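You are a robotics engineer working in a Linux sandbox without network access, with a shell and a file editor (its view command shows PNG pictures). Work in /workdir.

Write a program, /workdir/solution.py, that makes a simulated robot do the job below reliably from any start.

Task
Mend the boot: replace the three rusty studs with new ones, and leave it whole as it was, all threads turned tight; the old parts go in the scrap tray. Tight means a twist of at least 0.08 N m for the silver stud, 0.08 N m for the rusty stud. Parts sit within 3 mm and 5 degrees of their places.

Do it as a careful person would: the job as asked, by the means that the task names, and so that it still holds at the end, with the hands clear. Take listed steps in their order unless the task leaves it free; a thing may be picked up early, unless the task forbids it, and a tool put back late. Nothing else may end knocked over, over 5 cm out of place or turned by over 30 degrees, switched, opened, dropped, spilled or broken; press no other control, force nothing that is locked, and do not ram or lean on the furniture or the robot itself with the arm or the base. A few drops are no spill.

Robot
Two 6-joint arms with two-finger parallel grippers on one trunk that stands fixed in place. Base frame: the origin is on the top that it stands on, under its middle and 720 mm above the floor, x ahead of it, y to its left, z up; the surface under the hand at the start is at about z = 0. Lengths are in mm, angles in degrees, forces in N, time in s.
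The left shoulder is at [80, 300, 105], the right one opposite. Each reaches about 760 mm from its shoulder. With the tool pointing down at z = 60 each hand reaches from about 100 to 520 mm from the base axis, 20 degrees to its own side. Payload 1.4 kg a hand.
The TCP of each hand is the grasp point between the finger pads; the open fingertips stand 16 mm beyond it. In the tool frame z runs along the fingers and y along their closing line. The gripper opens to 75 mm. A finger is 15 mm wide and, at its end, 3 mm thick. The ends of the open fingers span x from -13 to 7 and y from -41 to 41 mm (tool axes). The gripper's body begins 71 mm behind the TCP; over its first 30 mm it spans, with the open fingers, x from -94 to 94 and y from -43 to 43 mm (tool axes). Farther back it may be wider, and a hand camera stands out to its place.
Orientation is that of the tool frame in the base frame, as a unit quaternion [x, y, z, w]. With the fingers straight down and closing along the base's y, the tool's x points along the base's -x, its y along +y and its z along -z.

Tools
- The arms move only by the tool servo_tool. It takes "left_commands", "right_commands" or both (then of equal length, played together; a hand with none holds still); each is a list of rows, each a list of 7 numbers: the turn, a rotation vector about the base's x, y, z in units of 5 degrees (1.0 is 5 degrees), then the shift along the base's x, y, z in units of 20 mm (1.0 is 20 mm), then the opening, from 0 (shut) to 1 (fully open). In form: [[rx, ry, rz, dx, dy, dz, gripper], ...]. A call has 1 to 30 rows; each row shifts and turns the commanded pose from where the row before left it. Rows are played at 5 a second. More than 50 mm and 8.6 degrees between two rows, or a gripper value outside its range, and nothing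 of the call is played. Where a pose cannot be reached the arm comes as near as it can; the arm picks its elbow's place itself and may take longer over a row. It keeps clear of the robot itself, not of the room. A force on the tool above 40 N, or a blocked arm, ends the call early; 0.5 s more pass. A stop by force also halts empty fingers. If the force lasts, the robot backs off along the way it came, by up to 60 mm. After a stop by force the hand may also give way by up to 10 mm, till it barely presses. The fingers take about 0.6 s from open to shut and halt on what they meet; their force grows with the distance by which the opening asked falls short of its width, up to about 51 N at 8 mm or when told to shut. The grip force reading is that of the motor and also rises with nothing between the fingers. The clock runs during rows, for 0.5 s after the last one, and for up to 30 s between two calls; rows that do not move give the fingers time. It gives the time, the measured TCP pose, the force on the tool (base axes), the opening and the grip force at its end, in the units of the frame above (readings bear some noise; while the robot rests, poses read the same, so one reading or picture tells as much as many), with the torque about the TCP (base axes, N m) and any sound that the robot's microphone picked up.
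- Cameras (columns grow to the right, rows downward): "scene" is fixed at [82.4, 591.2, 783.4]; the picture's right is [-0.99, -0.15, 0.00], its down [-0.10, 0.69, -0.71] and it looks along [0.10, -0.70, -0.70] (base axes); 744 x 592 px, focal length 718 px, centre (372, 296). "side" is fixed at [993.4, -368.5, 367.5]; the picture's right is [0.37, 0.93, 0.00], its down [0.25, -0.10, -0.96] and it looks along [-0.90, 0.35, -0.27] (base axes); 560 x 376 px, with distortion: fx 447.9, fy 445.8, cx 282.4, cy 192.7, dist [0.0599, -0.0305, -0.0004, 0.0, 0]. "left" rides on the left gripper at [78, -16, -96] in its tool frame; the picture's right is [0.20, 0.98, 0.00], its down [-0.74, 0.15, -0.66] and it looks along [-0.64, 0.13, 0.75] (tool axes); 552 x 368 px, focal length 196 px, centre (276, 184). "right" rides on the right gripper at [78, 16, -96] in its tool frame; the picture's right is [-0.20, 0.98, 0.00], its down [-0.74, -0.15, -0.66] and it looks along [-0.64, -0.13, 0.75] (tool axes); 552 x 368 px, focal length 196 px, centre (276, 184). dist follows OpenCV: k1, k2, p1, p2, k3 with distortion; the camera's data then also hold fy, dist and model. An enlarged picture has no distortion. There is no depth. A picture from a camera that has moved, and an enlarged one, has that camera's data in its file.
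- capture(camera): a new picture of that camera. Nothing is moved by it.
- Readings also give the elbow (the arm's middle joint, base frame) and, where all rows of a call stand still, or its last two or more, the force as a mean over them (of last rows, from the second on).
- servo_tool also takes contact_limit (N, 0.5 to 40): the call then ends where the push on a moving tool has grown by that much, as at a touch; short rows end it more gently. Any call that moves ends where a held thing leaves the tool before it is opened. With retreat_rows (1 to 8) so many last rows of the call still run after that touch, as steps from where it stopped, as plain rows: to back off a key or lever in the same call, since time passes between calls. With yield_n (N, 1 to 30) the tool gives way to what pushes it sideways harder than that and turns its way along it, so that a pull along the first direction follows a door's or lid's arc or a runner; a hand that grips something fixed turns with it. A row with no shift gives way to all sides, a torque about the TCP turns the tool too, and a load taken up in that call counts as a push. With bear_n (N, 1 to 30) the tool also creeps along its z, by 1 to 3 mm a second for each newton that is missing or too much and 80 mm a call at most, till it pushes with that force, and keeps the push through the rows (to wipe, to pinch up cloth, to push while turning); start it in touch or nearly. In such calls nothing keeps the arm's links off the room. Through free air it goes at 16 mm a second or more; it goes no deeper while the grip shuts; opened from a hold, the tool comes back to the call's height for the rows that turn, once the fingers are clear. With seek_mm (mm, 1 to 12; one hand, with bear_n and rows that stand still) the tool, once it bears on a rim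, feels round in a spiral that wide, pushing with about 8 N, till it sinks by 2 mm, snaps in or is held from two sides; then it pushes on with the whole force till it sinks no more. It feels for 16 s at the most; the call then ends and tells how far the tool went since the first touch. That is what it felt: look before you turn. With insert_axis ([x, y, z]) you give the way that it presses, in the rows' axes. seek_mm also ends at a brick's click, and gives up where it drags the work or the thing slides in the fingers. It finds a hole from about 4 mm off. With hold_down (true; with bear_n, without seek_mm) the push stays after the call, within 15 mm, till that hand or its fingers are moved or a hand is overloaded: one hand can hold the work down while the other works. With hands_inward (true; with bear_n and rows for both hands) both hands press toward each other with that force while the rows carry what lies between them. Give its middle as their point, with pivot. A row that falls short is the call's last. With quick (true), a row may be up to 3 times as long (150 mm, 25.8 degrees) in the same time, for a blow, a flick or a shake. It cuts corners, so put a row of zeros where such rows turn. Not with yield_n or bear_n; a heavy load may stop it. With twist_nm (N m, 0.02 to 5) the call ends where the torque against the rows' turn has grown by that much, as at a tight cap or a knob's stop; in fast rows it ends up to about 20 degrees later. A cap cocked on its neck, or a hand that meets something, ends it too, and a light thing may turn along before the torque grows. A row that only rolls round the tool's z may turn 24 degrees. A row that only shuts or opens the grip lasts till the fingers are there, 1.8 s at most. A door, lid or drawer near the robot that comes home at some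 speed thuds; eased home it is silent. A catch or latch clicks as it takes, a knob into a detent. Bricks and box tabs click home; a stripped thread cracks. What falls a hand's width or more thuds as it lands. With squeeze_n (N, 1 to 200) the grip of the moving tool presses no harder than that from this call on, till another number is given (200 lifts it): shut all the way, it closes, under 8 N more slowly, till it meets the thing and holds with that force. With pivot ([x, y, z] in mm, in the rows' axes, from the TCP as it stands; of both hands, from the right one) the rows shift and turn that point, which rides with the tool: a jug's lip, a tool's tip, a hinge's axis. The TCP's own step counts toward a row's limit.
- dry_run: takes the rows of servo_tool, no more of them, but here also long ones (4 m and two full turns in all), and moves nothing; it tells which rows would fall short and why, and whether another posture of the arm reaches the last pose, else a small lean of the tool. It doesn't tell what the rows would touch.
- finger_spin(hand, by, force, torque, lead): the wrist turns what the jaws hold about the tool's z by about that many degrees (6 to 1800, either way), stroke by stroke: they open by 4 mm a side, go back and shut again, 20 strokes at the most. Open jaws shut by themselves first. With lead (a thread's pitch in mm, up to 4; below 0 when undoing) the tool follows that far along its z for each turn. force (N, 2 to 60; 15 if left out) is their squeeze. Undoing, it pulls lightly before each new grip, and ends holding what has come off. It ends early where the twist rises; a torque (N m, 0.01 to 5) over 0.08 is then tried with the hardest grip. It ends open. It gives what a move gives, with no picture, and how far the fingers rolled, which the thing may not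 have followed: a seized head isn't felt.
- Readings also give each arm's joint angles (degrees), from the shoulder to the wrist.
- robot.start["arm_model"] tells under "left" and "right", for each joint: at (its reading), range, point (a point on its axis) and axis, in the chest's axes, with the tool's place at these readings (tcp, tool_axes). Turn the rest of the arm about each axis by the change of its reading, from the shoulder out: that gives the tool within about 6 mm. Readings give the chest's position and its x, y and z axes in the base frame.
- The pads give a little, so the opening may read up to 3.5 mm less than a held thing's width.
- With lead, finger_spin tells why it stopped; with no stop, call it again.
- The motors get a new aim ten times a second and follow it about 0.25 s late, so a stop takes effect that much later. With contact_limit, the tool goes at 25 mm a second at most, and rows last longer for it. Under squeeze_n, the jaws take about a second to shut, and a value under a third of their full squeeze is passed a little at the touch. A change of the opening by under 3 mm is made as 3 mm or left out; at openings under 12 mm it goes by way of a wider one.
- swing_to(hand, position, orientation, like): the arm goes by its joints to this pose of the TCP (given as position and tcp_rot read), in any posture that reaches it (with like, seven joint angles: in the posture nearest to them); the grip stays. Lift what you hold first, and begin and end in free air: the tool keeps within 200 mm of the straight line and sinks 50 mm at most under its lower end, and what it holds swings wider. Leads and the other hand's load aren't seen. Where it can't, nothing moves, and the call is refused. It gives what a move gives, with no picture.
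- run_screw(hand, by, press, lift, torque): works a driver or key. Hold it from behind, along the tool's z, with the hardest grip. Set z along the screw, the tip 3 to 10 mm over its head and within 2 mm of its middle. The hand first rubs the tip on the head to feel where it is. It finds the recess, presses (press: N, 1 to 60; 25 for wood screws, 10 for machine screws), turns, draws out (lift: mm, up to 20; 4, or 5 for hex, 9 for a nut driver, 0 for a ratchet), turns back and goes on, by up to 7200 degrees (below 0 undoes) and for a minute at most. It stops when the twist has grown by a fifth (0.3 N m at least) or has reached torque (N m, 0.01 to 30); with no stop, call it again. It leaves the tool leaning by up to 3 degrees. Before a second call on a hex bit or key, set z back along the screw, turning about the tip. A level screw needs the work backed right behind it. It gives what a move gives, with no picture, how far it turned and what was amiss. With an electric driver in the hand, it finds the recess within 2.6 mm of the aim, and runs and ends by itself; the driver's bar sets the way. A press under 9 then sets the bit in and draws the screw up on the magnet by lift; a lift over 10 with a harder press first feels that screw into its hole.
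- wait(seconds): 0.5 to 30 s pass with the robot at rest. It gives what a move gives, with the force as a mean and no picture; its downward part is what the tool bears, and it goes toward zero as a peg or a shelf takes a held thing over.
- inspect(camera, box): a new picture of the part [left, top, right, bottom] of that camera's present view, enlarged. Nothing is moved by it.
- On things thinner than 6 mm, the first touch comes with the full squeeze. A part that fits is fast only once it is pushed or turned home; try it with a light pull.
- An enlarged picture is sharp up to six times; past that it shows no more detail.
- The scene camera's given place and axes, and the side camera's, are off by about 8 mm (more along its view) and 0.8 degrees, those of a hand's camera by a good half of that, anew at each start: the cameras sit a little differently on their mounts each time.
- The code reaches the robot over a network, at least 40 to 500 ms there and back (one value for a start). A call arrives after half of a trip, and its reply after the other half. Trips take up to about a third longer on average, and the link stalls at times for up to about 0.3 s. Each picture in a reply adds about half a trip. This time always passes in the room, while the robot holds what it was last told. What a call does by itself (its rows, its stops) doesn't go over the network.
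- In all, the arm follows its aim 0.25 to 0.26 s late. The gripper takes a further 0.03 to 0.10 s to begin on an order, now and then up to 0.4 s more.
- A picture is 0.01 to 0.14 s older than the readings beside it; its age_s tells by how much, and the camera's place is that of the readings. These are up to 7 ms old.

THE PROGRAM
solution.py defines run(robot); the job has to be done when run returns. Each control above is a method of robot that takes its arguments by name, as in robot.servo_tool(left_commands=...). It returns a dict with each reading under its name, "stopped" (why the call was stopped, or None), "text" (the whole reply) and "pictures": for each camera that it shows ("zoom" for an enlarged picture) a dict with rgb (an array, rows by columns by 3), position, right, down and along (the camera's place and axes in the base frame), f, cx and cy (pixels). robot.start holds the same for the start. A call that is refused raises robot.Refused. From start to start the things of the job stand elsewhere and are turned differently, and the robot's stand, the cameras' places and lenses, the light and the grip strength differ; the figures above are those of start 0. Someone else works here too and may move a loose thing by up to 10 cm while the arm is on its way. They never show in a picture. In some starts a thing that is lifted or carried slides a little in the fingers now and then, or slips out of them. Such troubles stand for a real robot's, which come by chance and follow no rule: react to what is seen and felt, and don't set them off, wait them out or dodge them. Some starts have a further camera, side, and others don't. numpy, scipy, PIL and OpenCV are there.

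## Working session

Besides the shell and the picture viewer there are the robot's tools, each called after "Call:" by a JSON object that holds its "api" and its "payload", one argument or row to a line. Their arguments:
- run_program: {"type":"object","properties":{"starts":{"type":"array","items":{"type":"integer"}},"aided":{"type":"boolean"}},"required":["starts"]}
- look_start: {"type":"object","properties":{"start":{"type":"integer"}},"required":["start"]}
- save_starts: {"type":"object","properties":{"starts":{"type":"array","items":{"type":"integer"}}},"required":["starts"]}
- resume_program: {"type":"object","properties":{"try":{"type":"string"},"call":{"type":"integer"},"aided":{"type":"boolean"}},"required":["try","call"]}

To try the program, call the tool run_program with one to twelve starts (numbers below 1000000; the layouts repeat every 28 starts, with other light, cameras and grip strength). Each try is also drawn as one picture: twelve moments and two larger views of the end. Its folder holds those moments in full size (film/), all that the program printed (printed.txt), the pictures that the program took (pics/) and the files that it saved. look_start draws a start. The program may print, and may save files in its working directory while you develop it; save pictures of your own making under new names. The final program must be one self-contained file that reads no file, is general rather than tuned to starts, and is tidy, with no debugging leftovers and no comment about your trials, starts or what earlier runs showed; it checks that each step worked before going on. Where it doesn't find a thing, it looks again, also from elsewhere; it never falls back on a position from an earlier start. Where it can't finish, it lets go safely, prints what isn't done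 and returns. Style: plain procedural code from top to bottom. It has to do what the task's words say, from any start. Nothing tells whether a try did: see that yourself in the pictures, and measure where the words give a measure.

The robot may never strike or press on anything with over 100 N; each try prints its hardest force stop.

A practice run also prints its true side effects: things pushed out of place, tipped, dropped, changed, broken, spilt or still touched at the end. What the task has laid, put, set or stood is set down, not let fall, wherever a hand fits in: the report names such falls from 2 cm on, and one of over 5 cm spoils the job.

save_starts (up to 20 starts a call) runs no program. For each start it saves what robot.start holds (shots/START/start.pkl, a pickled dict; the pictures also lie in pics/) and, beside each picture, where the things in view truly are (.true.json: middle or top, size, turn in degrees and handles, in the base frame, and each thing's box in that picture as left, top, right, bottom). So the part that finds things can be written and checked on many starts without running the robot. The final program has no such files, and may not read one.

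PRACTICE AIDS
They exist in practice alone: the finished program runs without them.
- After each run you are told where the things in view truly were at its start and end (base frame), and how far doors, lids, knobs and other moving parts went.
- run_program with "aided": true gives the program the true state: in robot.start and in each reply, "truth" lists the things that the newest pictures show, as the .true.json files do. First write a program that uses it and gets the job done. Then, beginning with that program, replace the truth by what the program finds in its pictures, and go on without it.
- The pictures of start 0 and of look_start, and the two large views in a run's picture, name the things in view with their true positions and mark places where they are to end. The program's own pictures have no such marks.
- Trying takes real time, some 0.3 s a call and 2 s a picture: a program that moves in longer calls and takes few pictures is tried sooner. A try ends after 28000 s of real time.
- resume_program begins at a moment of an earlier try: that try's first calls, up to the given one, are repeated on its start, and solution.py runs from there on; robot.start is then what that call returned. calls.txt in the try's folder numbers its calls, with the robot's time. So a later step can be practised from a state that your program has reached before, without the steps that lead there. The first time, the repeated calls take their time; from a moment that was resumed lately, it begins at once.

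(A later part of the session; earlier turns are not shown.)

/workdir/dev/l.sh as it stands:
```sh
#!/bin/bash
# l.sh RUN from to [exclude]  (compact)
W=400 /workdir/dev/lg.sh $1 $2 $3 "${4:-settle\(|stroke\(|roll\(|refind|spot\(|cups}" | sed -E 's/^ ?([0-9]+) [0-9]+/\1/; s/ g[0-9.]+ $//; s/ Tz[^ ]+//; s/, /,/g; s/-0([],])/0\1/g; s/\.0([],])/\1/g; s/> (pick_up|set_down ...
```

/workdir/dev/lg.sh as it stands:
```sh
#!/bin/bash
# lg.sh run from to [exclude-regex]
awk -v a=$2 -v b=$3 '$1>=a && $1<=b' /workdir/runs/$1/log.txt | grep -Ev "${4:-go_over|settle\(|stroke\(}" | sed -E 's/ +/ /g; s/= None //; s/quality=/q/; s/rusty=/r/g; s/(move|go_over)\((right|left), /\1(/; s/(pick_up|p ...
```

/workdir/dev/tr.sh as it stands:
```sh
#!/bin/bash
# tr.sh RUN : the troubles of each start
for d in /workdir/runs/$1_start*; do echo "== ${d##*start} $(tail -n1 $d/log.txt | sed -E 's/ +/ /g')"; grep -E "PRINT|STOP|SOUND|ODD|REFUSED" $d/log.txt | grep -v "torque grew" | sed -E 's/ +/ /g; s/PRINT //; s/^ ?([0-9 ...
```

Call:
{"api": "run_program", "payload": {
  "starts": [84,85,89,69,70,71,72,73,74,75,76,77],
  "aided": true
}}

```text
start 84: the program ran to its end; ended at 1548 s after 778 calls; force stops 0; side effects: none; picture: runs/027_start84/film.png
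truly, at the start (base frame, mm): football boot middle [147.0, 11.0, 57.0], turned -83.0 degrees; silver stud middle [266.0, -432.0, 9.0], turned 24.0 degrees; silver stud middle [157.0, 112.0, 120.0], turned -83.0 degrees; silver stud middle [120.0, -17.0, 120.0], turned -83.0 degrees; silver stud middle [200.0, -413.0, 9.0], turned -180.0 degrees; silver stud middle [264.0, -169.0, 9.0], turned 124.0 degrees; silver stud middle [183.0, -66.0, 120.0], turned -83.0 degrees; rusty stud middle [114.0, 106.0, 120.0], turned -83.0 degrees; rusty stud middle [180.0, -9.0, 120.0], turned -83.0 degrees; rusty stud middle [131.0, -73.0, 120.0], turned -83.0 degrees; scrap tray top [375.0, -305.0, 12.0], turned -90.0 degrees; black right sandal middle [416.0, 310.0, 40.0], turned 136.0 degrees; scrap tray middle [375.0, -305.0, 19.0], turned -90.0 degrees; stud board middle [335.0, -305.0, 9.0], turned -90.0 degrees; pale blue toothbrush middle [415.0, 141.0, 7.0], turned 95.0 degrees; steel pump dish middle [630.0, 292.0, 95.0], slid to -0.0 (shut 0.0, open 6.0)
truly, at the end (base frame, mm): football boot middle [147.0, 11.0, 57.0], turned -83.0 degrees; silver stud middle [132.0, -73.0, 120.0], turned 127.0 degrees; silver stud middle [157.0, 112.0, 120.0], turned -83.0 degrees; silver stud middle [121.0, -17.0, 120.0], turned -83.0 degrees; silver stud middle [180.0, -9.0, 120.0], turned -134.0 degrees; silver stud middle [114.0, 107.0, 120.0], turned -101.0 degrees; silver stud middle [183.0, -66.0, 120.0], turned -83.0 degrees; rusty stud middle [373.0, -314.0, 21.0], turned 45.0 degrees; rusty stud middle [361.0, -267.0, 24.0], turned 59.0 degrees; rusty stud middle [386.0, -253.0, 21.0], turned 74.0 degrees; scrap tray top [375.0, -305.0, 12.0], turned -90.0 degrees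; stud board middle [335.0, -305.0, 9.0], turned -90.0 degrees; scrap tray middle [375.0, -305.0, 19.0], turned -90.0 degrees; cream brush cup middle [310.0, -520.0, 48.0], turned -90.0 degrees; black right sandal middle [416.0, 310.0, 40.0], turned 136.0 degrees; sponge middle [450.0, -560.0, 16.0]
truly, parts that move: steel pump dish slides from 0 (shut) to 6 (open) mm: -0 at the start, -0 to -0 on the way, -0 at the end
[778] troubles 1: The boot is mended.

start 85: the program ran to its end; ended at 1611 s after 1020 calls; force stops 0; side effects: none; picture: runs/027_start85/film.png
truly, at the start (base frame, mm): football boot middle [153.0, -22.0, 57.0], turned -106.0 degrees; silver stud middle [209.0, -384.0, 9.0], turned -96.0 degrees; silver stud middle [201.0, 66.0, 120.0], turned -106.0 degrees; silver stud middle [117.0, -38.0, 120.0], turned -106.0 degrees; silver stud middle [320.0, -212.0, 9.0], turned -115.0 degrees; silver stud middle [249.0, -484.0, 9.0], turned -106.0 degrees; silver stud middle [156.0, -108.0, 120.0], turned -106.0 degrees; rusty stud middle [159.0, 78.0, 120.0], turned -106.0 degrees; rusty stud middle [175.0, -54.0, 120.0], turned -106.0 degrees; rusty stud middle [106.0, -94.0, 120.0], turned -106.0 degrees; scrap tray top [368.0, -349.0, 12.0], turned 49.0 degrees; black right sandal middle [416.0, 260.0, 40.0], turned 136.0 degrees; scrap tray middle [368.0, -349.0, 19.0], turned 49.0 degrees; stud board middle [332.0, -368.0, 9.0], turned -87.0 degrees; cotton swab middle [568.0, 389.0, 27.0], turned -74.0 degrees; cotton swab middle [565.0, 396.0, 23.0], turned -99.0 degrees
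truly, at the end (base frame, mm): football boot middle [151.0, -24.0, 57.0], turned -106.0 degrees; silver stud middle [173.0, -56.0, 120.0], turned -75.0 degrees; silver stud middle [199.0, 65.0, 120.0], turned -106.0 degrees; silver stud middle [116.0, -39.0, 120.0], turned -106.0 degrees; silver stud middle [158.0, 77.0, 120.0], turned -127.0 degrees; silver stud middle [104.0, -95.0, 120.0], turned 113.0 degrees; silver stud middle [153.0, -109.0, 120.0], turned -106.0 degrees; rusty stud middle [378.0, -359.0, 21.0], turned -172.0 degrees; rusty stud middle [330.0, -359.0, 22.0], turned 50.0 degrees; rusty stud middle [364.0, -303.0, 21.0], turned 43.0 degrees; scrap tray top [368.0, -349.0, 12.0], turned 49.0 degrees; stud board middle [332.0, -368.0, 9.0], turned -87.0 degrees; scrap tray middle [368.0, -349.0, 19.0], turned 49.0 degrees; black right sandal middle [416.0, 260.0, 40.0], turned 136.0 degrees; cream brush cup middle [310.0, -570.0, 48.0], turned -90.0 degrees; cotton swab middle [568.0, 389.0, 27.0], turned -74.0 degrees
truly, parts that move: steel pump dish slides from 0 (shut) to 6 (open) mm: -0 at the start, -0 to -0 on the way, -0 at the end
[1020] troubles 4: The boot is mended.

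start 89: the program ran to its end; ended at 2510 s after 1722 calls; force stops 0; side effects: none; picture: runs/027_start89/film.png
truly, at the start (base frame, mm): football boot middle [149.0, 56.0, 57.0], turned -75.0 degrees; silver stud middle [346.0, -349.0, 17.0], turned 37.0 degrees; silver stud middle [143.0, 157.0, 120.0], turned -75.0 degrees; silver stud middle [126.0, 24.0, 120.0], turned -75.0 degrees; silver stud middle [204.0, -345.0, 9.0], turned 59.0 degrees; silver stud middle [229.0, -139.0, 9.0], turned 2.0 degrees; silver stud middle [195.0, -16.0, 120.0], turned -75.0 degrees; rusty stud middle [102.0, 145.0, 120.0], turned -75.0 degrees; rusty stud middle [184.0, 40.0, 120.0], turned -75.0 degrees; rusty stud middle [145.0, -30.0, 120.0], turned -75.0 degrees; scrap tray top [431.0, -185.0, 12.0], turned 117.0 degrees; black right sandal middle [416.0, 360.0, 40.0], turned 136.0 degrees; stud board middle [398.0, -254.0, 9.0], turned -86.0 degrees; pale blue toothbrush middle [415.0, 191.0, 7.0], turned 95.0 degrees; scrap tray middle [431.0, -185.0, 19.0], turned 117.0 degrees; cream brush cup middle [310.0, -470.0, 48.0], turned -90.0 degrees
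truly, at the end (base frame, mm): football boot middle [149.0, 56.0, 57.0], turned -75.0 degrees; silver stud middle [184.0, 40.0, 120.0], turned -118.0 degrees; silver stud middle [144.0, 157.0, 120.0], turned -75.0 degrees; silver stud middle [126.0, 25.0, 120.0], turned -75.0 degrees; silver stud middle [154.0, -273.0, 9.0], turned 114.0 degrees; silver stud middle [103.0, 146.0, 120.0], turned 180.0 degrees; silver stud middle [195.0, -16.0, 120.0], turned -75.0 degrees; rusty stud middle [420.0, -201.0, 21.0], turned 138.0 degrees; rusty stud middle [421.0, -161.0, 21.0], turned 30.0 degrees; rusty stud middle [455.0, -211.0, 21.0], turned 79.0 degrees; scrap tray top [431.0, -185.0, 12.0], turned 117.0 degrees; black right sandal middle [416.0, 360.0, 40.0], turned 136.0 degrees; cream brush cup middle [310.0, -470.0, 48.0], turned -90.0 degrees; steel dish for used swabs middle [300.0, -600.0, 9.0], turned -2.0 degrees; pale blue toothbrush middle [415.0, 191.0, 7.0], turned 95.0 degrees; stud board middle [398.0, -254.0, 9.0], turned -86.0 degrees
truly, parts that move: steel pump dish slides from 0 (shut) to 6 (open) mm: -0 at the start, -0 to -0 on the way, -0 at the end
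1722 on.py", line 1690, in print
    elif DEV['troubles'] > 9: raise RuntimeError('too many troubles')
                              ^^^^^^^^^^^^^^^^^^^^^^^^^^^^^^^^^^^^^^^
RuntimeError: too many troubles

start 69: the program ran to its end; ended at 1367 s after 833 calls; force stops 0; side effects: none; picture: runs/027_start69/film.png
truly, at the start (base frame, mm): football boot middle [165.0, -2.0, 57.0], turned -78.0 degrees; silver stud middle [245.0, -339.0, 17.0], turned 172.0 degrees; silver stud middle [165.0, 99.0, 120.0], turned -78.0 degrees; silver stud middle [141.0, -32.0, 120.0], turned -78.0 degrees; silver stud middle [444.0, -260.0, 9.0], turned 141.0 degrees; silver stud middle [334.0, -205.0, 9.0], turned -75.0 degrees; silver stud middle [208.0, -76.0, 120.0], turned -78.0 degrees; rusty stud middle [123.0, 90.0, 120.0], turned -78.0 degrees; rusty stud middle [200.0, -19.0, 120.0], turned -78.0 degrees; rusty stud middle [157.0, -87.0, 120.0], turned -78.0 degrees; scrap tray top [370.0, -380.0, 12.0], turned -114.0 degrees; black right sandal middle [416.0, 260.0, 40.0], turned 136.0 degrees; scrap tray middle [370.0, -380.0, 19.0], turned -114.0 degrees; stud board middle [347.0, -372.0, 9.0], turned -114.0 degrees; cotton swab middle [568.0, 389.0, 27.0], turned -74.0 degrees; cotton swab middle [565.0, 396.0, 23.0], turned -99.0 degrees
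truly, at the end (base frame, mm): football boot middle [165.0, -2.0, 57.0], turned -78.0 degrees; silver stud middle [156.0, -87.0, 120.0], turned -128.0 degrees; silver stud middle [166.0, 99.0, 120.0], turned -78.0 degrees; silver stud middle [140.0, -32.0, 120.0], turned -78.0 degrees; silver stud middle [199.0, -20.0, 120.0], turned 103.0 degrees; silver stud middle [124.0, 90.0, 120.0], turned -128.0 degrees; silver stud middle [207.0, -76.0, 120.0], turned -78.0 degrees; rusty stud middle [380.0, -399.0, 21.0], turned 111.0 degrees; rusty stud middle [357.0, -353.0, 24.0], turned 106.0 degrees; rusty stud middle [336.0, -407.0, 24.0], turned 47.0 degrees; scrap tray top [370.0, -380.0, 12.0], turned -114.0 degrees; stud board middle [347.0, -372.0, 9.0], turned -114.0 degrees; scrap tray middle [370.0, -380.0, 19.0], turned -114.0 degrees; cream brush cup middle [310.0, -570.0, 48.0], turned -90.0 degrees; black right sandal middle [416.0, 260.0, 40.0], turned 136.0 degrees; clear swab tub middle [585.0, 392.0, 35.0], turned -90.0 degrees
[833] troubles 1: The boot is mended.

start 70: the program ran to its end; ended at 1789 s after 996 calls; force stops 0; side effects: none; picture: runs/027_start70/film.png
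truly, at the start (base frame, mm): football boot middle [171.0, 33.0, 57.0], turned -103.0 degrees; silver stud middle [335.0, -344.0, 17.0], turned 147.0 degrees; silver stud middle [214.0, 124.0, 120.0], turned -103.0 degrees; silver stud middle [136.0, 15.0, 120.0], turned -103.0 degrees; silver stud middle [397.0, -139.0, 9.0], turned -92.0 degrees; silver stud middle [279.0, -194.0, 17.0], turned 161.0 degrees; silver stud middle [179.0, -52.0, 120.0], turned -103.0 degrees; rusty stud middle [172.0, 134.0, 120.0], turned -103.0 degrees; rusty stud middle [195.0, 2.0, 120.0], turned -103.0 degrees; rusty stud middle [128.0, -41.0, 120.0], turned -103.0 degrees; scrap tray top [428.0, -305.0, 12.0], turned 99.0 degrees; scrap tray middle [428.0, -305.0, 19.0], turned 99.0 degrees; stud board middle [394.0, -248.0, 9.0], turned -84.0 degrees; black right sandal middle [416.0, 360.0, 40.0], turned 136.0 degrees; pale blue toothbrush middle [415.0, 191.0, 7.0], turned 95.0 degrees; cream brush cup middle [310.0, -470.0, 48.0], turned -90.0 degrees
truly, at the end (base frame, mm): football boot middle [171.0, 33.0, 57.0], turned -102.0 degrees; silver stud middle [171.0, 134.0, 120.0], turned -177.0 degrees; silver stud middle [213.0, 125.0, 120.0], turned -102.0 degrees; silver stud middle [136.0, 15.0, 120.0], turned -102.0 degrees; silver stud middle [195.0, 2.0, 120.0], turned -127.0 degrees; silver stud middle [128.0, -42.0, 120.0], turned -149.0 degrees; silver stud middle [179.0, -52.0, 120.0], turned -102.0 degrees; rusty stud middle [425.0, -314.0, 21.0], turned 60.0 degrees; rusty stud middle [410.0, -269.0, 24.0], turned 60.0 degrees; rusty stud middle [476.0, -348.0, 21.0], turned 60.0 degrees; scrap tray top [428.0, -305.0, 12.0], turned 99.0 degrees;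 cream brush cup middle [311.0, -472.0, 48.0], turned -89.0 degrees; stud board middle [394.0, -248.0, 9.0], turned -84.0 degrees; scrap tray middle [428.0, -305.0, 19.0], turned 99.0 degrees; black right sandal middle [416.0, 360.0, 40.0], turned 136.0 degrees; sponge middle [450.0, -510.0, 16.0]
[996] troubles 1: The boot is mended.

start 71: the program ran to its end; ended at 1651 s after 949 calls; force stops 0; side effects: none; picture: runs/027_start71/film.png
truly, at the start (base frame, mm): football boot middle [177.0, 43.0, 57.0], turned -76.0 degrees; silver stud middle [206.0, -227.0, 9.0], turned -99.0 degrees; silver stud middle [173.0, 143.0, 120.0], turned -76.0 degrees; silver stud middle [154.0, 11.0, 120.0], turned -76.0 degrees; silver stud middle [244.0, -170.0, 17.0], turned 69.0 degrees; silver stud middle [220.0, -139.0, 9.0], turned 62.0 degrees; silver stud middle [222.0, -30.0, 120.0], turned -76.0 degrees; rusty stud middle [132.0, 133.0, 120.0], turned -76.0 degrees; rusty stud middle [212.0, 26.0, 120.0], turned -76.0 degrees; rusty stud middle [172.0, -43.0, 120.0], turned -76.0 degrees; scrap tray top [367.0, -178.0, 12.0], turned -13.0 degrees; black right sandal middle [416.0, 360.0, 40.0], turned 136.0 degrees; stud board middle [335.0, -255.0, 9.0], turned -90.0 degrees; pale blue toothbrush middle [415.0, 191.0, 7.0], turned 95.0 degrees; scrap tray middle [367.0, -178.0, 19.0], turned -13.0 degrees; black sandal sole middle [567.0, -230.0, 15.0], turned -72.0 degrees
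truly, at the end (base frame, mm): football boot middle [177.0, 43.0, 57.0], turned -76.0 degrees; silver stud middle [131.0, 133.0, 120.0], turned 139.0 degrees; silver stud middle [173.0, 143.0, 120.0], turned -76.0 degrees; silver stud middle [154.0, 11.0, 120.0], turned -76.0 degrees; silver stud middle [172.0, -43.0, 120.0], turned -138.0 degrees; silver stud middle [212.0, 26.0, 120.0], turned -126.0 degrees; silver stud middle [222.0, -30.0, 120.0], turned -76.0 degrees; rusty stud middle [382.0, -192.0, 21.0], turned -7.0 degrees; rusty stud middle [332.0, -167.0, 24.0], turned 102.0 degrees; rusty stud middle [408.0, -180.0, 21.0], turned 106.0 degrees; scrap tray top [367.0, -178.0, 12.0], turned -13.0 degrees; cream brush cup middle [310.0, -470.0, 48.0], turned -90.0 degrees; stud board middle [335.0, -255.0, 9.0], turned -90.0 degrees; black right sandal middle [416.0, 360.0, 40.0], turned 136.0 degrees; scrap tray middle [367.0, -178.0, 19.0], turned -13.0 degrees; sponge middle [450.0, -510.0, 16.0]
[949] troubles 1: The boot is mended.

start 72: the program ran to its end; ended at 1705 s after 1038 calls; force stops 0; side effects: none; picture: runs/027_start72/film.png
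truly, at the start (base frame, mm): football boot middle [182.0, 17.0, 57.0], turned -81.0 degrees; silver stud middle [285.0, -200.0, 9.0], turned -120.0 degrees; silver stud middle [187.0, 118.0, 120.0], turned -81.0 degrees; silver stud middle [156.0, -12.0, 120.0], turned -81.0 degrees; silver stud middle [247.0, -428.0, 17.0], turned 95.0 degrees; silver stud middle [321.0, -474.0, 9.0], turned -112.0 degrees; silver stud middle [221.0, -59.0, 120.0], turned -81.0 degrees; rusty stud middle [145.0, 111.0, 120.0], turned -81.0 degrees; rusty stud middle [216.0, -2.0, 120.0], turned -81.0 degrees; rusty stud middle [170.0, -68.0, 120.0], turned -81.0 degrees; scrap tray top [399.0, -307.0, 12.0], turned -164.0 degrees; black right sandal middle [416.0, 260.0, 40.0], turned 136.0 degrees; scrap tray middle [399.0, -307.0, 19.0], turned -164.0 degrees; stud board middle [350.0, -356.0, 9.0], turned -88.0 degrees; cotton swab middle [568.0, 389.0, 27.0], turned -74.0 degrees; pale blue toothbrush middle [415.0, 91.0, 7.0], turned 95.0 degrees
truly, at the end (base frame, mm): football boot middle [215.0, -66.0, 57.0], turned -62.0 degrees; silver stud middle [151.0, 11.0, 120.0], turned -114.0 degrees; silver stud middle [189.0, 31.0, 120.0], turned -62.0 degrees; silver stud middle [200.0, -102.0, 120.0], turned -62.0 degrees; silver stud middle [230.0, -151.0, 120.0], turned 131.0 degrees; silver stud middle [253.0, -74.0, 120.0], turned -114.0 degrees; silver stud middle [276.0, -126.0, 120.0], turned -62.0 degrees; rusty stud middle [367.0, -321.0, 21.0], turned -137.0 degrees; rusty stud middle [406.0, -296.0, 21.0], turned 86.0 degrees; rusty stud middle [430.0, -303.0, 21.0], turned -73.0 degrees; scrap tray top [399.0, -307.0, 12.0], turned -164.0 degrees; stud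 board middle [350.0, -356.0, 9.0], turned -88.0 degrees; scrap tray middle [399.0, -307.0, 19.0], turned -164.0 degrees; cream brush cup middle [310.0, -570.0, 48.0], turned -90.0 degrees; black right sandal middle [416.0, 260.0, 40.0], turned 136.0 degrees; white wipe middle [475.0, -91.0, 30.0], its own corners [[470.0, -13.0, 26.0], [408.0, -155.0, 2.0], [522.0, -179.0, 0.0], [494.0, -19.0, 24.0]], 58% lying open
[1038] troubles 6: The boot is mended.

start 73: the program ran to its end; ended at 1968 s after 1092 calls; force stops 0; side effects: none; picture: runs/027_start73/film.png
truly, at the start (base frame, mm): football boot middle [130.0, -30.0, 57.0], turned -82.0 degrees; silver stud middle [200.0, -263.0, 9.0], turned -31.0 degrees; silver stud middle [138.0, 71.0, 120.0], turned -82.0 degrees; silver stud middle [104.0, -58.0, 120.0], turned -82.0 degrees; silver stud middle [358.0, -223.0, 17.0], turned -168.0 degrees; silver stud middle [239.0, -432.0, 9.0], turned -25.0 degrees; silver stud middle [167.0, -107.0, 120.0], turned -82.0 degrees; rusty stud middle [96.0, 65.0, 120.0], turned -82.0 degrees; rusty stud middle [163.0, -50.0, 120.0], turned -82.0 degrees; rusty stud middle [115.0, -114.0, 120.0], turned -82.0 degrees; scrap tray top [370.0, -338.0, 12.0], turned -107.0 degrees; black right sandal middle [416.0, 310.0, 40.0], turned 136.0 degrees; scrap tray middle [370.0, -338.0, 19.0], turned -107.0 degrees; stud board middle [335.0, -305.0, 9.0], turned -90.0 degrees; pale blue toothbrush middle [415.0, 141.0, 7.0], turned 95.0 degrees; black sandal sole middle [573.0, -287.0, 15.0], turned -75.0 degrees
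truly, at the end (base frame, mm): football boot middle [124.0, -21.0, 57.0], turned -80.0 degrees; silver stud middle [158.0, -40.0, 120.0], turned -135.0 degrees; silver stud middle [128.0, 80.0, 120.0], turned -80.0 degrees; silver stud middle [99.0, -50.0, 120.0], turned -80.0 degrees; silver stud middle [112.0, -106.0, 120.0], turned -174.0 degrees; silver stud middle [86.0, 72.0, 120.0], turned -97.0 degrees; silver stud middle [164.0, -97.0, 120.0], turned -80.0 degrees; rusty stud middle [377.0, -335.0, 21.0], turned 178.0 degrees; rusty stud middle [355.0, -378.0, 24.0], turned 92.0 degrees; rusty stud middle [350.0, -284.0, 21.0], turned -5.0 degrees; scrap tray top [370.0, -338.0, 12.0], turned -107.0 degrees; stud board middle [335.0, -305.0, 9.0], turned -90.0 degrees; scrap tray middle [370.0, -338.0, 19.0], turned -107.0 degrees; cream brush cup middle [310.0, -520.0, 48.0], turned -90.0 degrees; black right sandal middle [416.0, 310.0, 40.0], turned 136.0 degrees; sponge middle [450.0, -560.0, 16.0]
truly, parts that move: steel pump dish slides from 0 (shut) to 6 (open) mm: -0 at the start, -0 to -0 on the way, -0 at the end
[1092] troubles 1: The boot is mended.

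start 74: the program ran to its end; ended at 1659 s after 1061 calls; force stops 0; side effects: none; picture: runs/027_start74/film.png
truly, at the start (base frame, mm): football boot middle [134.0, 44.0, 57.0], turned -94.0 degrees; silver stud middle [371.0, -158.0, 9.0], turned 105.0 degrees; silver stud middle [163.0, 141.0, 120.0], turned -94.0 degrees; silver stud middle [103.0, 22.0, 120.0], turned -94.0 degrees; silver stud middle [223.0, -154.0, 9.0], turned 134.0 degrees; silver stud middle [210.0, -192.0, 9.0], turned -47.0 degrees; silver stud middle [155.0, -39.0, 120.0], turned -94.0 degrees; rusty stud middle [120.0, 144.0, 120.0], turned -94.0 degrees; rusty stud middle [163.0, 17.0, 120.0], turned -94.0 degrees; rusty stud middle [103.0, -36.0, 120.0], turned -94.0 degrees; scrap tray top [356.0, -320.0, 12.0], turned 11.0 degrees; scrap tray middle [356.0, -320.0, 19.0], turned 11.0 degrees; black right sandal middle [416.0, 360.0, 40.0], turned 136.0 degrees; stud board middle [327.0, -274.0, 9.0], turned -95.0 degrees; pale blue toothbrush middle [415.0, 191.0, 7.0], turned 95.0 degrees; cream brush cup middle [310.0, -470.0, 48.0], turned -90.0 degrees
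truly, at the end (base frame, mm): football boot middle [135.0, 44.0, 57.0], turned -94.0 degrees; silver stud middle [104.0, -36.0, 120.0], turned -45.0 degrees; silver stud middle [163.0, 141.0, 120.0], turned -94.0 degrees; silver stud middle [104.0, 21.0, 120.0], turned -94.0 degrees; silver stud middle [120.0, 144.0, 120.0], turned -127.0 degrees; silver stud middle [163.0, 18.0, 120.0], turned -136.0 degrees; silver stud middle [156.0, -39.0, 120.0], turned -94.0 degrees; rusty stud middle [357.0, -330.0, 21.0], turned 21.0 degrees; rusty stud middle [301.0, -304.0, 21.0], turned 130.0 degrees; rusty stud middle [388.0, -310.0, 21.0], turned 51.0 degrees; scrap tray top [359.0, -319.0, 12.0], turned 10.0 degrees; stud board middle [327.0, -274.0, 9.0], turned -95.0 degrees; scrap tray middle [359.0, -319.0, 19.0], turned 10.0 degrees; cream brush cup middle [310.0, -470.0, 48.0], turned -90.0 degrees; black right sandal middle [416.0, 360.0, 40.0], turned 136.0 degrees; sponge middle [450.0, -510.0, 16.0]
truly, parts that move: steel pump dish slides from 0 (shut) to 6 (open) mm: -0 at the start, -0 to -0 on the way, -0 at the end
[1061] troubles 0: The boot is mended.

start 75: the program ran to its end; ended at 1556 s after 864 calls; force stops 0; side effects: none; picture: runs/027_start75/film.png
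truly, at the start (base frame, mm): football boot middle [131.0, 11.0, 57.0], turned -96.0 degrees; silver stud middle [239.0, -259.0, 17.0], turned -174.0 degrees; silver stud middle [162.0, 107.0, 120.0], turned -96.0 degrees; silver stud middle [99.0, -11.0, 120.0], turned -96.0 degrees; silver stud middle [314.0, -169.0, 9.0], turned 53.0 degrees; silver stud middle [269.0, -155.0, 9.0], turned -65.0 degrees; silver stud middle [149.0, -73.0, 120.0], turned -96.0 degrees; rusty stud middle [120.0, 111.0, 120.0], turned -96.0 degrees; rusty stud middle [159.0, -17.0, 120.0], turned -96.0 degrees; rusty stud middle [97.0, -68.0, 120.0], turned -96.0 degrees; scrap tray top [318.0, -326.0, 12.0], turned -91.0 degrees; black right sandal middle [366.0, 310.0, 40.0], turned 136.0 degrees; scrap tray middle [318.0, -326.0, 19.0], turned -91.0 degrees; stud board middle [278.0, -326.0, 9.0], turned -91.0 degrees; black sandal sole middle [529.0, -332.0, 15.0], turned -99.0 degrees; steel pump dish middle [580.0, 292.0, 95.0], slid to -0.0 (shut 0.0, open 6.0)
truly, at the end (base frame, mm): football boot middle [131.0, 11.0, 57.0], turned -96.0 degrees; silver stud middle [158.0, -17.0, 120.0], turned -93.0 degrees; silver stud middle [162.0, 107.0, 120.0], turned -96.0 degrees; silver stud middle [99.0, -11.0, 120.0], turned -96.0 degrees; silver stud middle [97.0, -68.0, 120.0], turned -163.0 degrees; silver stud middle [119.0, 111.0, 120.0], turned -121.0 degrees; silver stud middle [149.0, -73.0, 120.0], turned -96.0 degrees; rusty stud middle [319.0, -342.0, 21.0], turned 163.0 degrees; rusty stud middle [294.0, -275.0, 21.0], turned -8.0 degrees; rusty stud middle [319.0, -311.0, 21.0], turned 20.0 degrees; scrap tray top [318.0, -329.0, 12.0], turned -89.0 degrees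; stud board middle [278.0, -326.0, 9.0], turned -91.0 degrees; scrap tray middle [318.0, -329.0, 19.0], turned -89.0 degrees; black right sandal middle [366.0, 310.0, 40.0], turned 136.0 degrees; cream brush cup middle [260.0, -520.0, 48.0], turned -90.0 degrees; sponge middle [400.0, -560.0, 16.0]
truly, parts that move: steel pump dish slides from 0 (shut) to 6 (open) mm: -0 at the start, -0 to -0 on the way, -0 at the end
[864] troubles 1: The boot is mended.

start 76: the program ran to its end; ended at 1009 s after 668 calls; force stops 0; side effects: none; picture: runs/027_start76/film.png
truly, at the start (base frame, mm): football boot middle [209.0, 42.0, 57.0], turned -96.0 degrees; silver stud middle [229.0, -312.0, 17.0], turned 65.0 degrees; silver stud middle [240.0, 138.0, 120.0], turned -96.0 degrees; silver stud middle [177.0, 21.0, 120.0], turned -96.0 degrees; silver stud middle [202.0, -202.0, 9.0], turned -119.0 degrees; silver stud middle [314.0, -377.0, 9.0], turned 140.0 degrees; silver stud middle [227.0, -41.0, 120.0], turned -96.0 degrees; rusty stud middle [197.0, 143.0, 120.0], turned -96.0 degrees; rusty stud middle [237.0, 15.0, 120.0], turned -96.0 degrees; rusty stud middle [175.0, -36.0, 120.0], turned -96.0 degrees; scrap tray top [375.0, -255.0, 12.0], turned -90.0 degrees; scrap tray middle [375.0, -255.0, 19.0], turned -90.0 degrees; black right sandal middle [416.0, 360.0, 40.0], turned 136.0 degrees; stud board middle [335.0, -255.0, 9.0], turned -90.0 degrees; pale blue toothbrush middle [415.0, 191.0, 7.0], turned 95.0 degrees; black sandal sole middle [567.0, -286.0, 15.0], turned -77.0 degrees
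truly, at the end (base frame, mm): football boot middle [210.0, 44.0, 57.0], turned -96.0 degrees; silver stud middle [229.0, -312.0, 17.0], turned 65.0 degrees; silver stud middle [241.0, 140.0, 120.0], turned -96.0 degrees; silver stud middle [178.0, 23.0, 120.0], turned -96.0 degrees; silver stud middle [265.0, -228.0, 27.0], turned -119.0 degrees; silver stud middle [198.0, 144.0, 120.0], turned -157.0 degrees; silver stud middle [228.0, -39.0, 120.0], turned -96.0 degrees; rusty stud middle [374.0, -259.0, 21.0], turned -36.0 degrees; rusty stud middle [354.0, -222.0, 24.0], turned 127.0 degrees; rusty stud middle [387.0, -213.0, 21.0], turned 64.0 degrees; scrap tray top [375.0, -255.0, 12.0], turned -90.0 degrees; stud board middle [335.0, -255.0, 9.0], turned -90.0 degrees; scrap tray middle [375.0, -255.0, 19.0], turned -90.0 degrees; cream brush cup middle [310.0, -470.0, 48.0], turned -90.0 degrees; black right sandal middle [416.0, 360.0, 40.0], turned 136.0 degrees; sponge middle [450.0, -510.0, 16.0]
668 on.py", line 1690, in print
    elif DEV['troubles'] > 9: raise RuntimeError('too many troubles')
                              ^^^^^^^^^^^^^^^^^^^^^^^^^^^^^^^^^^^^^^^
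RuntimeError: too many troubles

start 77: the program ran to its end; ended at 1735 s after 917 calls; force stops 0; side effects: none; picture: runs/027_start77/film.png
truly, at the start (base frame, mm): football boot middle [145.0, 48.0, 57.0], turned -78.0 degrees; silver stud middle [234.0, -168.0, 9.0], turned -152.0 degrees; silver stud middle [145.0, 149.0, 120.0], turned -78.0 degrees; silver stud middle [121.0, 18.0, 120.0], turned -78.0 degrees; silver stud middle [331.0, -122.0, 9.0], turned 104.0 degrees; silver stud middle [327.0, -151.0, 9.0], turned 100.0 degrees; silver stud middle [187.0, -26.0, 120.0], turned -78.0 degrees; rusty stud middle [103.0, 140.0, 120.0], turned -78.0 degrees; rusty stud middle [179.0, 31.0, 120.0], turned -78.0 degrees; rusty stud middle [136.0, -37.0, 120.0], turned -78.0 degrees; scrap tray top [399.0, -255.0, 12.0], turned 79.0 degrees; scrap tray middle [399.0, -255.0, 19.0], turned 79.0 degrees; black right sandal middle [416.0, 360.0, 40.0], turned 136.0 degrees; stud board middle [374.0, -272.0, 9.0], turned -88.0 degrees; pale blue toothbrush middle [415.0, 191.0, 7.0], turned 95.0 degrees; cream brush cup middle [310.0, -470.0, 48.0], turned -90.0 degrees
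truly, at the end (base frame, mm): football boot middle [145.0, 49.0, 57.0], turned -78.0 degrees; silver stud middle [104.0, 141.0, 120.0], turned -65.0 degrees; silver stud middle [146.0, 150.0, 120.0], turned -78.0 degrees; silver stud middle [120.0, 19.0, 120.0], turned -78.0 degrees; silver stud middle [179.0, 31.0, 120.0], turned -124.0 degrees; silver stud middle [136.0, -36.0, 120.0], turned -32.0 degrees; silver stud middle [187.0, -26.0, 120.0], turned -78.0 degrees; rusty stud middle [412.0, -252.0, 21.0], turned 127.0 degrees; rusty stud middle [406.0, -286.0, 21.0], turned 146.0 degrees; rusty stud middle [366.0, -205.0, 21.0], turned -2.0 degrees; scrap tray top [399.0, -255.0, 12.0], turned 79.0 degrees; cream brush cup middle [310.0, -470.0, 48.0], turned -90.0 degrees; stud board middle [374.0, -272.0, 9.0], turned -88.0 degrees; black right sandal middle [416.0, 360.0, 40.0], turned 136.0 degrees; scrap tray middle [399.0, -255.0, 19.0], turned 79.0 degrees; sponge middle [450.0, -510.0, 16.0]
truly, parts that move: steel pump dish slides from 0 (shut) to 6 (open) mm: -0 at the start, -0 to -0 on the way, -0 at the end
[917] troubles 0: The boot is mended.
```

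```bash
cd /workdir; W=150 dev/tr.sh 027 | grep -v "boot is mended"
```

```text
== 69  833 1367 END real 2021 cpu 63
692 ODD ["right hand out of reach, approached as far as the arm can: row 2 (row 2: the arm would meet the robot's body; short by 16.0 mm and 0.0 degre
693 put_in: the right hand could not go where it was sent
== 70  996 1788 END real 2506 cpu 103
782 STOP stopped in row 1 (right hand): the held thing left the tool; the commanded pose is now the measured one
782 put_in: stopped in row 1 (right hand): the held thing left the tool; the commanded pose is now the measured one
== 71  949 1651 END real 2367 cpu 77
410 put_in: the fingers did not get round a stud
== 72 1038 1705 END real 2553 cpu 166
104 take_out: the old stud did not come out
354 STOP stopped in row 1 (right hand): the held thing left the tool; the commanded pose is now the measured one
354 put_in: stopped in row 1 (right hand): the held thing left the tool; the commanded pose is now the measured one
786 put_in: the stud did not find its hole
787 STOP stopped in row 8 (right hand): the held thing left the tool; the commanded pose is now the measured one
787 put_in: stopped in row 8 (right hand): the held thing left the tool; the commanded pose is now the measured one
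852 STOP stopped in row 5 (right hand): the held thing left the tool; the commanded pose is now the measured one
852 put_in: stopped in row 5 (right hand): the held thing left the tool; the commanded pose is now the measured one
896 STOP stopped in row 6 (right hand): the held thing left the tool; the commanded pose is now the measured one
896 put_in: stopped in row 6 (right hand): the held thing left the tool; the commanded pose is now the measured one
== 73 1092 1968 END real 2684 cpu 58
634 STOP stopped in row 2 (right hand): the held thing left the tool; the commanded pose is now the measured one
634 put_in: stopped in row 2 (right hand): the held thing left the tool; the commanded pose is now the measured one
== 74 1061 1658 END real 2356 cpu 59
== 75  864 1556 END real 2222 cpu 72
377 ODD ["right hand out of reach, approached as far as the arm can: row 24 (row 24: the arm would meet the robot's body; short by 7.0 mm and 1.0 degr
378 put_in: the right hand could not go where it was sent
== 76  668 1009 END real 1483 cpu 102
91 take_out: the old stud did not come out
510 STOP stopped in row 1 (right hand): the held thing left the tool; the commanded pose is now the measured one
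510 put_in: stopped in row 1 (right hand): the held thing left the tool; the commanded pose is now the measured one
553 STOP stopped in row 2 (right hand): the arm was blocked; the commanded pose is now the measured one
553 ODD ['stopped in row 2 (right hand): the arm was blocked; the commanded pose is now the measured one']
553 put_in: stopped in row 2 (right hand): the arm was blocked; the commanded pose is now the measured one
597 STOP stopped in row 4 (right hand): the arm was blocked; the commanded pose is now the measured one
597 ODD ['stopped in row 4 (right hand): the arm was blocked; the commanded pose is now the measured one']
597 put_in: stopped in row 4 (right hand): the arm was blocked; the commanded pose is now the measured one
609 put_in: there is no room to grip a stud
   also 621 632 644 656 668
== 77  917 1735 END real 2342 cpu 61
== 84  778 1548 END real 2169 cpu 56
542 put_in: the stud did not find its hole
== 85 1020 1610 END real 2342 cpu 76
226 take_out: the old stud did not come out
241 STOP stopped in row 13 (left hand): the held thing left the tool; the commanded pose is now the measured one
241 take_out: stopped in row 13 (left hand): the held thing left the tool; the commanded pose is now the measured one
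808 put_in: the stud has turned in the fingers
843 put_in: the boot is not where it was seen
== 89 1722 2504 END real 3754 cpu 896
355 put_in: a stud is not where it was seen
675 STOP stopped in row 2 (right hand): the held thing left the tool; the commanded pose is now the measured one
675 put_in: stopped in row 2 (right hand): the held thing left the tool; the commanded pose is now the measured one
726 put_in: a stud is not where it was seen
871 put_in: no loose new stud is to be seen
   also 1015 1165
1258 ODD ["right hand out of reach, approached as far as the arm can: row 11 (row 11: the arm would meet the robot's body; short by 13.0 mm and 2.0 de
1259 put_in: the right hand could not go where it was sent
1410 put_in: no loose new stud is to be seen
   also 1572 1722
```

```bash
cd /workdir; W=190 dev/l.sh 027_start76 484 610 "ODD|refind|spot\(|roll\(|stroke\(|cups|settle|TRUE none" | cut -c1-190 | awk 'NR<=75'
```

```text
485 shut(left,19) = 16.30 -> l [199.2,142.1,133.3] <y28 z[0.1,0.05,-0.99]> F[1.9,-0.1,1] w16.3
489 < holds_twist = True 
491 move([197.9,141.1,156.9],<y17 z[0.1,0.03,-0.99]>) -> l [198.4,142.2,156.4] <y17 z[0.1,0.04,-0.99]> F[-0.5,1.2,-2.4] w30.8
493 seated_stud(left,0,0.00) = {out=0.69 flats=81.83} TRUE silver [198,143,120] yaw-157.0 tilt0 z[108,133] 
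493 > put_in(3)
493 > find_loose()
494 go_over([248.4,431.9,181],<y35 z[0,0,-1]>) -> l [247.6,432.9,179.8] <y35 z[0.04,0.03,-1]> F[-1.4,-1.6,-1.4] w30.8
495 go_over([200,-300,181],<y0 z[0,0,-1]>) -> r [198.2,-299.3,181.3] <y-0 z[0.14,0,-0.99]> F[0,-0.8,1] w29.3
498 lying_stud = {p=[203.7,-209.7,7.3] R=<y-210 z[-0.86,0.5,-0.05]> q0.46 high=-1.40 rFalse} TRUE silver [202,-202,9] yaw-119.0 tilt90 z[0,17] 
499 go_over([186.7,-220.3,181],<y32 z[0,0,-1]>) -> r [184.8,-220.4,180] <y32 z[0.08,0.05,-1]> F[-1.1,-0.5,-1.1] w29.3
501 lying_stud = {p=[200.9,-204.3,9.2] R=<y-209 z[-0.87,0.49,0]> q0.54 high=0.74 rFalse} TRUE silver [202,-202,9] yaw-119.0 tilt90 z[0,17] 
501 < find_loose = {p=[200.9,-204.3,9.2] R=<y-209 z[-0.87,0.49,0]> q0.54 high=0.74 rFalse drift=[0,0,0.7]} 
501 > pick_up
501 plan_grip = ([193.5,-200.2,18.5],<y-209 z[0.54,-0.3,-0.79]>,31.00) 
503 go_over([193.5,-200.2,58.5],<y-209 z[0.54,-0.3,-0.79]>) -> r [192.9,-200.3,56] <y-209 z[0.53,-0.29,-0.8]> F[-0.5,1,2] w29.3
504 lying_stud = {p=[199,-211.4,15.5] R=<y-210 z[-0.87,0.5,-0.01]> q0.49 high=7.00 rFalse} TRUE silver [202,-202,9] yaw-119.0 tilt90 z[0,17] 
504 plan_grip = ([191.6,-207.2,24.8],<y-210 z[0.53,-0.3,-0.79]>,31.00) 
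505 move([191.6,-207.2,44.8],<y-210 z[0.53,-0.3,-0.79]>) -> r [191.2,-206.8,43.7] <y-210 z[0.53,-0.3,-0.79]> F[1.8,-0.6,1.2] w29.3
506 lying_stud = {p=[198.2,-210.3,16.8] R=<y-209 z[-0.87,0.49,0]> q0.50 high=8.33 rFalse} TRUE silver [202,-202,9] yaw-119.0 tilt90 z[0,17] 
506 plan_grip = ([190.8,-206.2,26.1],<y-209 z[0.54,-0.3,-0.79]>,31.00) 
508 move([190.8,-206.2,40.1],<y-209 z[0.54,-0.3,-0.79]>) -> r [191.3,-205.9,39.5] <y-209 z[0.54,-0.31,-0.78]> F[1.8,1.7,1.1] w29.3
509 move([190.8,-206.2,26.1],<y-209 z[0.54,-0.3,-0.79]>) -> r [191.1,-207.1,25.8] <y-209 z[0.54,-0.31,-0.78]> F[-0.7,1.7,-1] w29.3
510 STOP stopped in row 1 (right hand): the held thing left the tool; the commanded pose is now the measured one
510 PRINT put_in: stopped in row 1 (right hand): the held thing left the tool; the commanded pose is now the measured one
511 > put_in(3)
511 > find_loose()
512 go_over([200,-300,181],<y0 z[0,0,-1]>) -> r [200.1,-300.8,179.3] <y-0 z[0.14,0,-0.99]> F[-0.9,-0.1,-2.4] w31.2
515 lying_stud = {p=[206.3,-210.1,9.4] R=<y-210 z[-0.87,0.5,-0.05]> q0.49 high=0.71 rFalse} TRUE silver [205,-207,9] yaw-118.0 tilt90 z[0,17] 
516 go_over([189.2,-220.6,181],<y32 z[0,0,-1]>) -> r [190.2,-220,180.1] <y31 z[0.09,0.05,-0.99]> F[-1.2,-1,-1.4] w31.2
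518 lying_stud = {p=[203.5,-208.9,9] R=<y-209 z[-0.88,0.48,-0.01]> q0.51 high=0.39 rFalse} TRUE silver [205,-207,9] yaw-118.0 tilt90 z[0,17] 
518 < find_loose = {p=[203.5,-208.9,9] R=<y-209 z[-0.88,0.48,-0.01]> q0.51 high=0.39 rFalse drift=[0,0,0.4]} 
518 > pick_up
518 plan_grip = ([202.6,-208.4,19.9],<y-209 z[0,0,-1]>,31) 
520 go_over([202.6,-208.4,59.9],<y-209 z[0,0,-1]>) -> r [204.5,-206,61.3] <y-208 z[-0.01,0,-1]> F[-0.5,-0.5,2] w31.2
521 lying_stud = {p=[202.1,-211.9,7.1] R=<y-209 z[-0.87,0.48,0]> q0.52 high=-1.46 rFalse} TRUE silver [205,-207,9] yaw-118.0 tilt90 z[0,17] 
521 plan_grip = ([201.2,-211.4,18],<y-209 z[0,0,-1]>,31) 
522 move([201.2,-211.4,38],<y-209 z[0,0,-1]>) -> r [201.1,-212.2,37.5] <y-209 z[-0.01,0,-1]> F[0.1,0.5,1] w31.2
523 lying_stud = {p=[202.4,-213.2,8.8] R=<y-210 z[-0.86,0.5,-0.02]> q0.49 high=0.27 rFalse} TRUE silver [205,-207,9] yaw-118.0 tilt90 z[0,17] 
523 plan_grip = ([201.6,-212.7,19.8],<y-210 z[0,0,-1]>,31) 
525 move([201.6,-212.7,33.8],<y-210 z[0,0,-1]>) -> r [200.4,-213.1,32.6] <y-210 z[-0.01,-0.01,-1]> F[-0.5,-0.2,0.7] w31.2
527 move([201.6,-212.7,19.8],<y-210 z[0,0,-1]>) -> r [201.1,-211.8,19.1] <y-211 z[-0.01,0,-1]> F[0.3,-1.1,0.9] w31.2
528 shut(right,25) = 18.60 -> r [200.4,-212.6,17.2] <y-211 z[-0.01,-0.01,-1]> F[1.8,-0.5,0.6] w18.6
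529 move([200.4,-212.6,41.2],<y-210 z[0,0,-1]>) -> r [200.4,-212.4,40.2] <y-210 z[0,0,-1]> F[0.3,-0.2,-1.6] w18.6
530 measure_held() = pic ([0.3,0.2,9],<y0 z[-1,-0.01,0]>) world ([200.5,-212.7,31.2],<y-211 z[-0.86,0.51,0]>)TRUE silver [204,-207,31] yaw-120.0 tilt90 z[23,40] 
530 plan_standing(3) 
530 > lay_down()
531 go_over([197.9,-324.3,181],<y-10 z[0,0,-1]>) -> r [196,-323.9,179.3] <y-10 z[0.13,-0.03,-0.99]> F[-0.9,0.7,-1.4] w18.6
533 measure_held() = pic ([-0.2,0.1,9.7],<y0 z[-1,0,0.01]>) world ([197.5,-324,169.7],<y-11 z[0.98,-0.18,0.13]>)TRUE silver [202,-322,171] yaw80.0 tilt84 z[161,181] 
533 plan_laying(list13,([98.8,-544.8,13],[239.8,-625.8,13],[95.8,-516.3,13],[410.8,-64.8,13],[241.3,-556.8,13],[226.3,-315.3,13],[311.8,-550.8,13],[376.3,-268.8,13])) = ([261.4,-283,36.4],<y
534 go_over([261.4,-283,71.4],<y-235 z[-0.04,0.05,-1]>) -> r [263.1,-282.1,72] <y-235 z[-0.05,0.05,-1]> F[-0.2,-0.3,1.8] w18.6
534 > set_down
535 move([261.4,-283,44.4],<y-235 z[-0.04,0.05,-1]>) -> r [261.4,-283.3,43.4] <y-235 z[-0.05,0.05,-1]> F[-0.1,0.2,0.6] w18.6
536 move([261.4,-283,39.4],<y-235 z[-0.04,0.05,-1]>) -> r [261,-282.7,37.8] <y-235 z[-0.04,0.05,-1]> F[-0.3,0.3,0.4] w18.6
537 move([261.4,-283,35.9],<y-235 z[-0.04,0.05,-1]>) -> r [261.3,-283.6,34.5] <y-235 z[-0.04,0.05,-1]> F[-0.3,0.1,4.3] w18.6
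538 move([261.4,-283,32.4],<y-235 z[-0.04,0.05,-1]>) -> r [261.3,-282.8,34.7] <y-235 z[-0.03,0.05,-1]> F[1.5,-0.3,4.2] w18.6
539 move([261.4,-283,28.9],<y-235 z[-0.04,0.05,-1]>) -> r [261.5,-283.3,34.2] <y-235 z[-0.03,0.05,-1]> F[-1.8,1.6,13.4] w18.6
540 move([261.5,-283.3,33.2],<y-235 z[-0.04,0.05,-1]>) -> r [261.3,-283,34.2] <y-235 z[-0.03,0.05,-1]> F[-1.8,0.5,7.1] w18.6
542 move([260.6,-283.5,58],<y-235 z[-0.05,0.05,-1]>) -> r [259.6,-283.8,56.6] <y-235 z[-0.05,0.05,-1]> F[-0.8,0.2,-2.1] w29.6
542 < set_down = ([260.8,-282.4,24.5],<y-235 z[-0.57,0.82,0.05]>) 
543 lying_stud = {p=[261,-282.8,25.4] R=<y-236 z[-0.56,0.83,0.01]> q0.56 high=-1.15 rFalse} TRUE silver [265,-276,27] yaw-144.0 tilt90 z[18,35] 
543 < lay_down = {p=[261,-282.8,25.4] R=<y-236 z[-0.56,0.83,0.01]> rFalse laid=True q0.56 high=-1.15 drift=[0,0,-1.2]} 
543 > pick_up
543 plan_grip = ([256,-275.5,34.3],<y-236 z[0.36,-0.53,-0.77]>,31.00) 
545 go_over([256,-275.5,74.3],<y-236 z[0.36,-0.53,-0.77]>) -> r [255.6,-274,72.9] <y-236 z[0.36,-0.52,-0.77]> F[0.3,-0.4,1] w29.6
546 lying_stud = {p=[260.1,-284.4,27.7] R=<y-234 z[-0.59,0.81,-0.01]> q0.55 high=1.11 rFalse} TRUE silver [265,-276,27] yaw-144.0 tilt90 z[18,35] 
546 plan_grip = ([255,-277.3,36.6],<y-234 z[0.38,-0.52,-0.77]>,31.00) 
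547 move([255,-277.3,56.6],<y-234 z[0.38,-0.52,-0.77]>) -> r [254.4,-276.3,55.7] <y-234 z[0.37,-0.52,-0.77]> F[0.9,-0.3,1.9] w29.6
548 lying_stud = {p=[259.8,-284.1,26.5] R=<y-233 z[-0.61,0.79,-0.05]> q0.52 high=-0.18 rFalse} TRUE silver [265,-276,27] yaw-144.0 tilt90 z[18,35] 
548 plan_grip = ([254.4,-277.1,35.5],<y-233 z[0.39,-0.51,-0.77]>,31.00) 
550 move([254.4,-277.1,49.5],<y-233 z[0.39,-0.51,-0.77]>) -> r [255.3,-276.2,49.8] <y-233 z[0.39,-0.5,-0.77]> F[1.9,1.4,0.4] w29.6
552 move([254.4,-277.1,35.5],<y-233 z[0.39,-0.51,-0.77]>) -> r [255.9,-274.6,37.2] <y-233 z[0.4,-0.5,-0.77]> F[0.7,-2.4,2.4] w29.6
553 STOP stopped in row 2 (right hand): the arm was blocked; the commanded pose is now the measured one
553 PRINT put_in: stopped in row 2 (right hand): the arm was blocked; the commanded pose is now the measured one
554 > put_in(3)
554 > find_loose()
```

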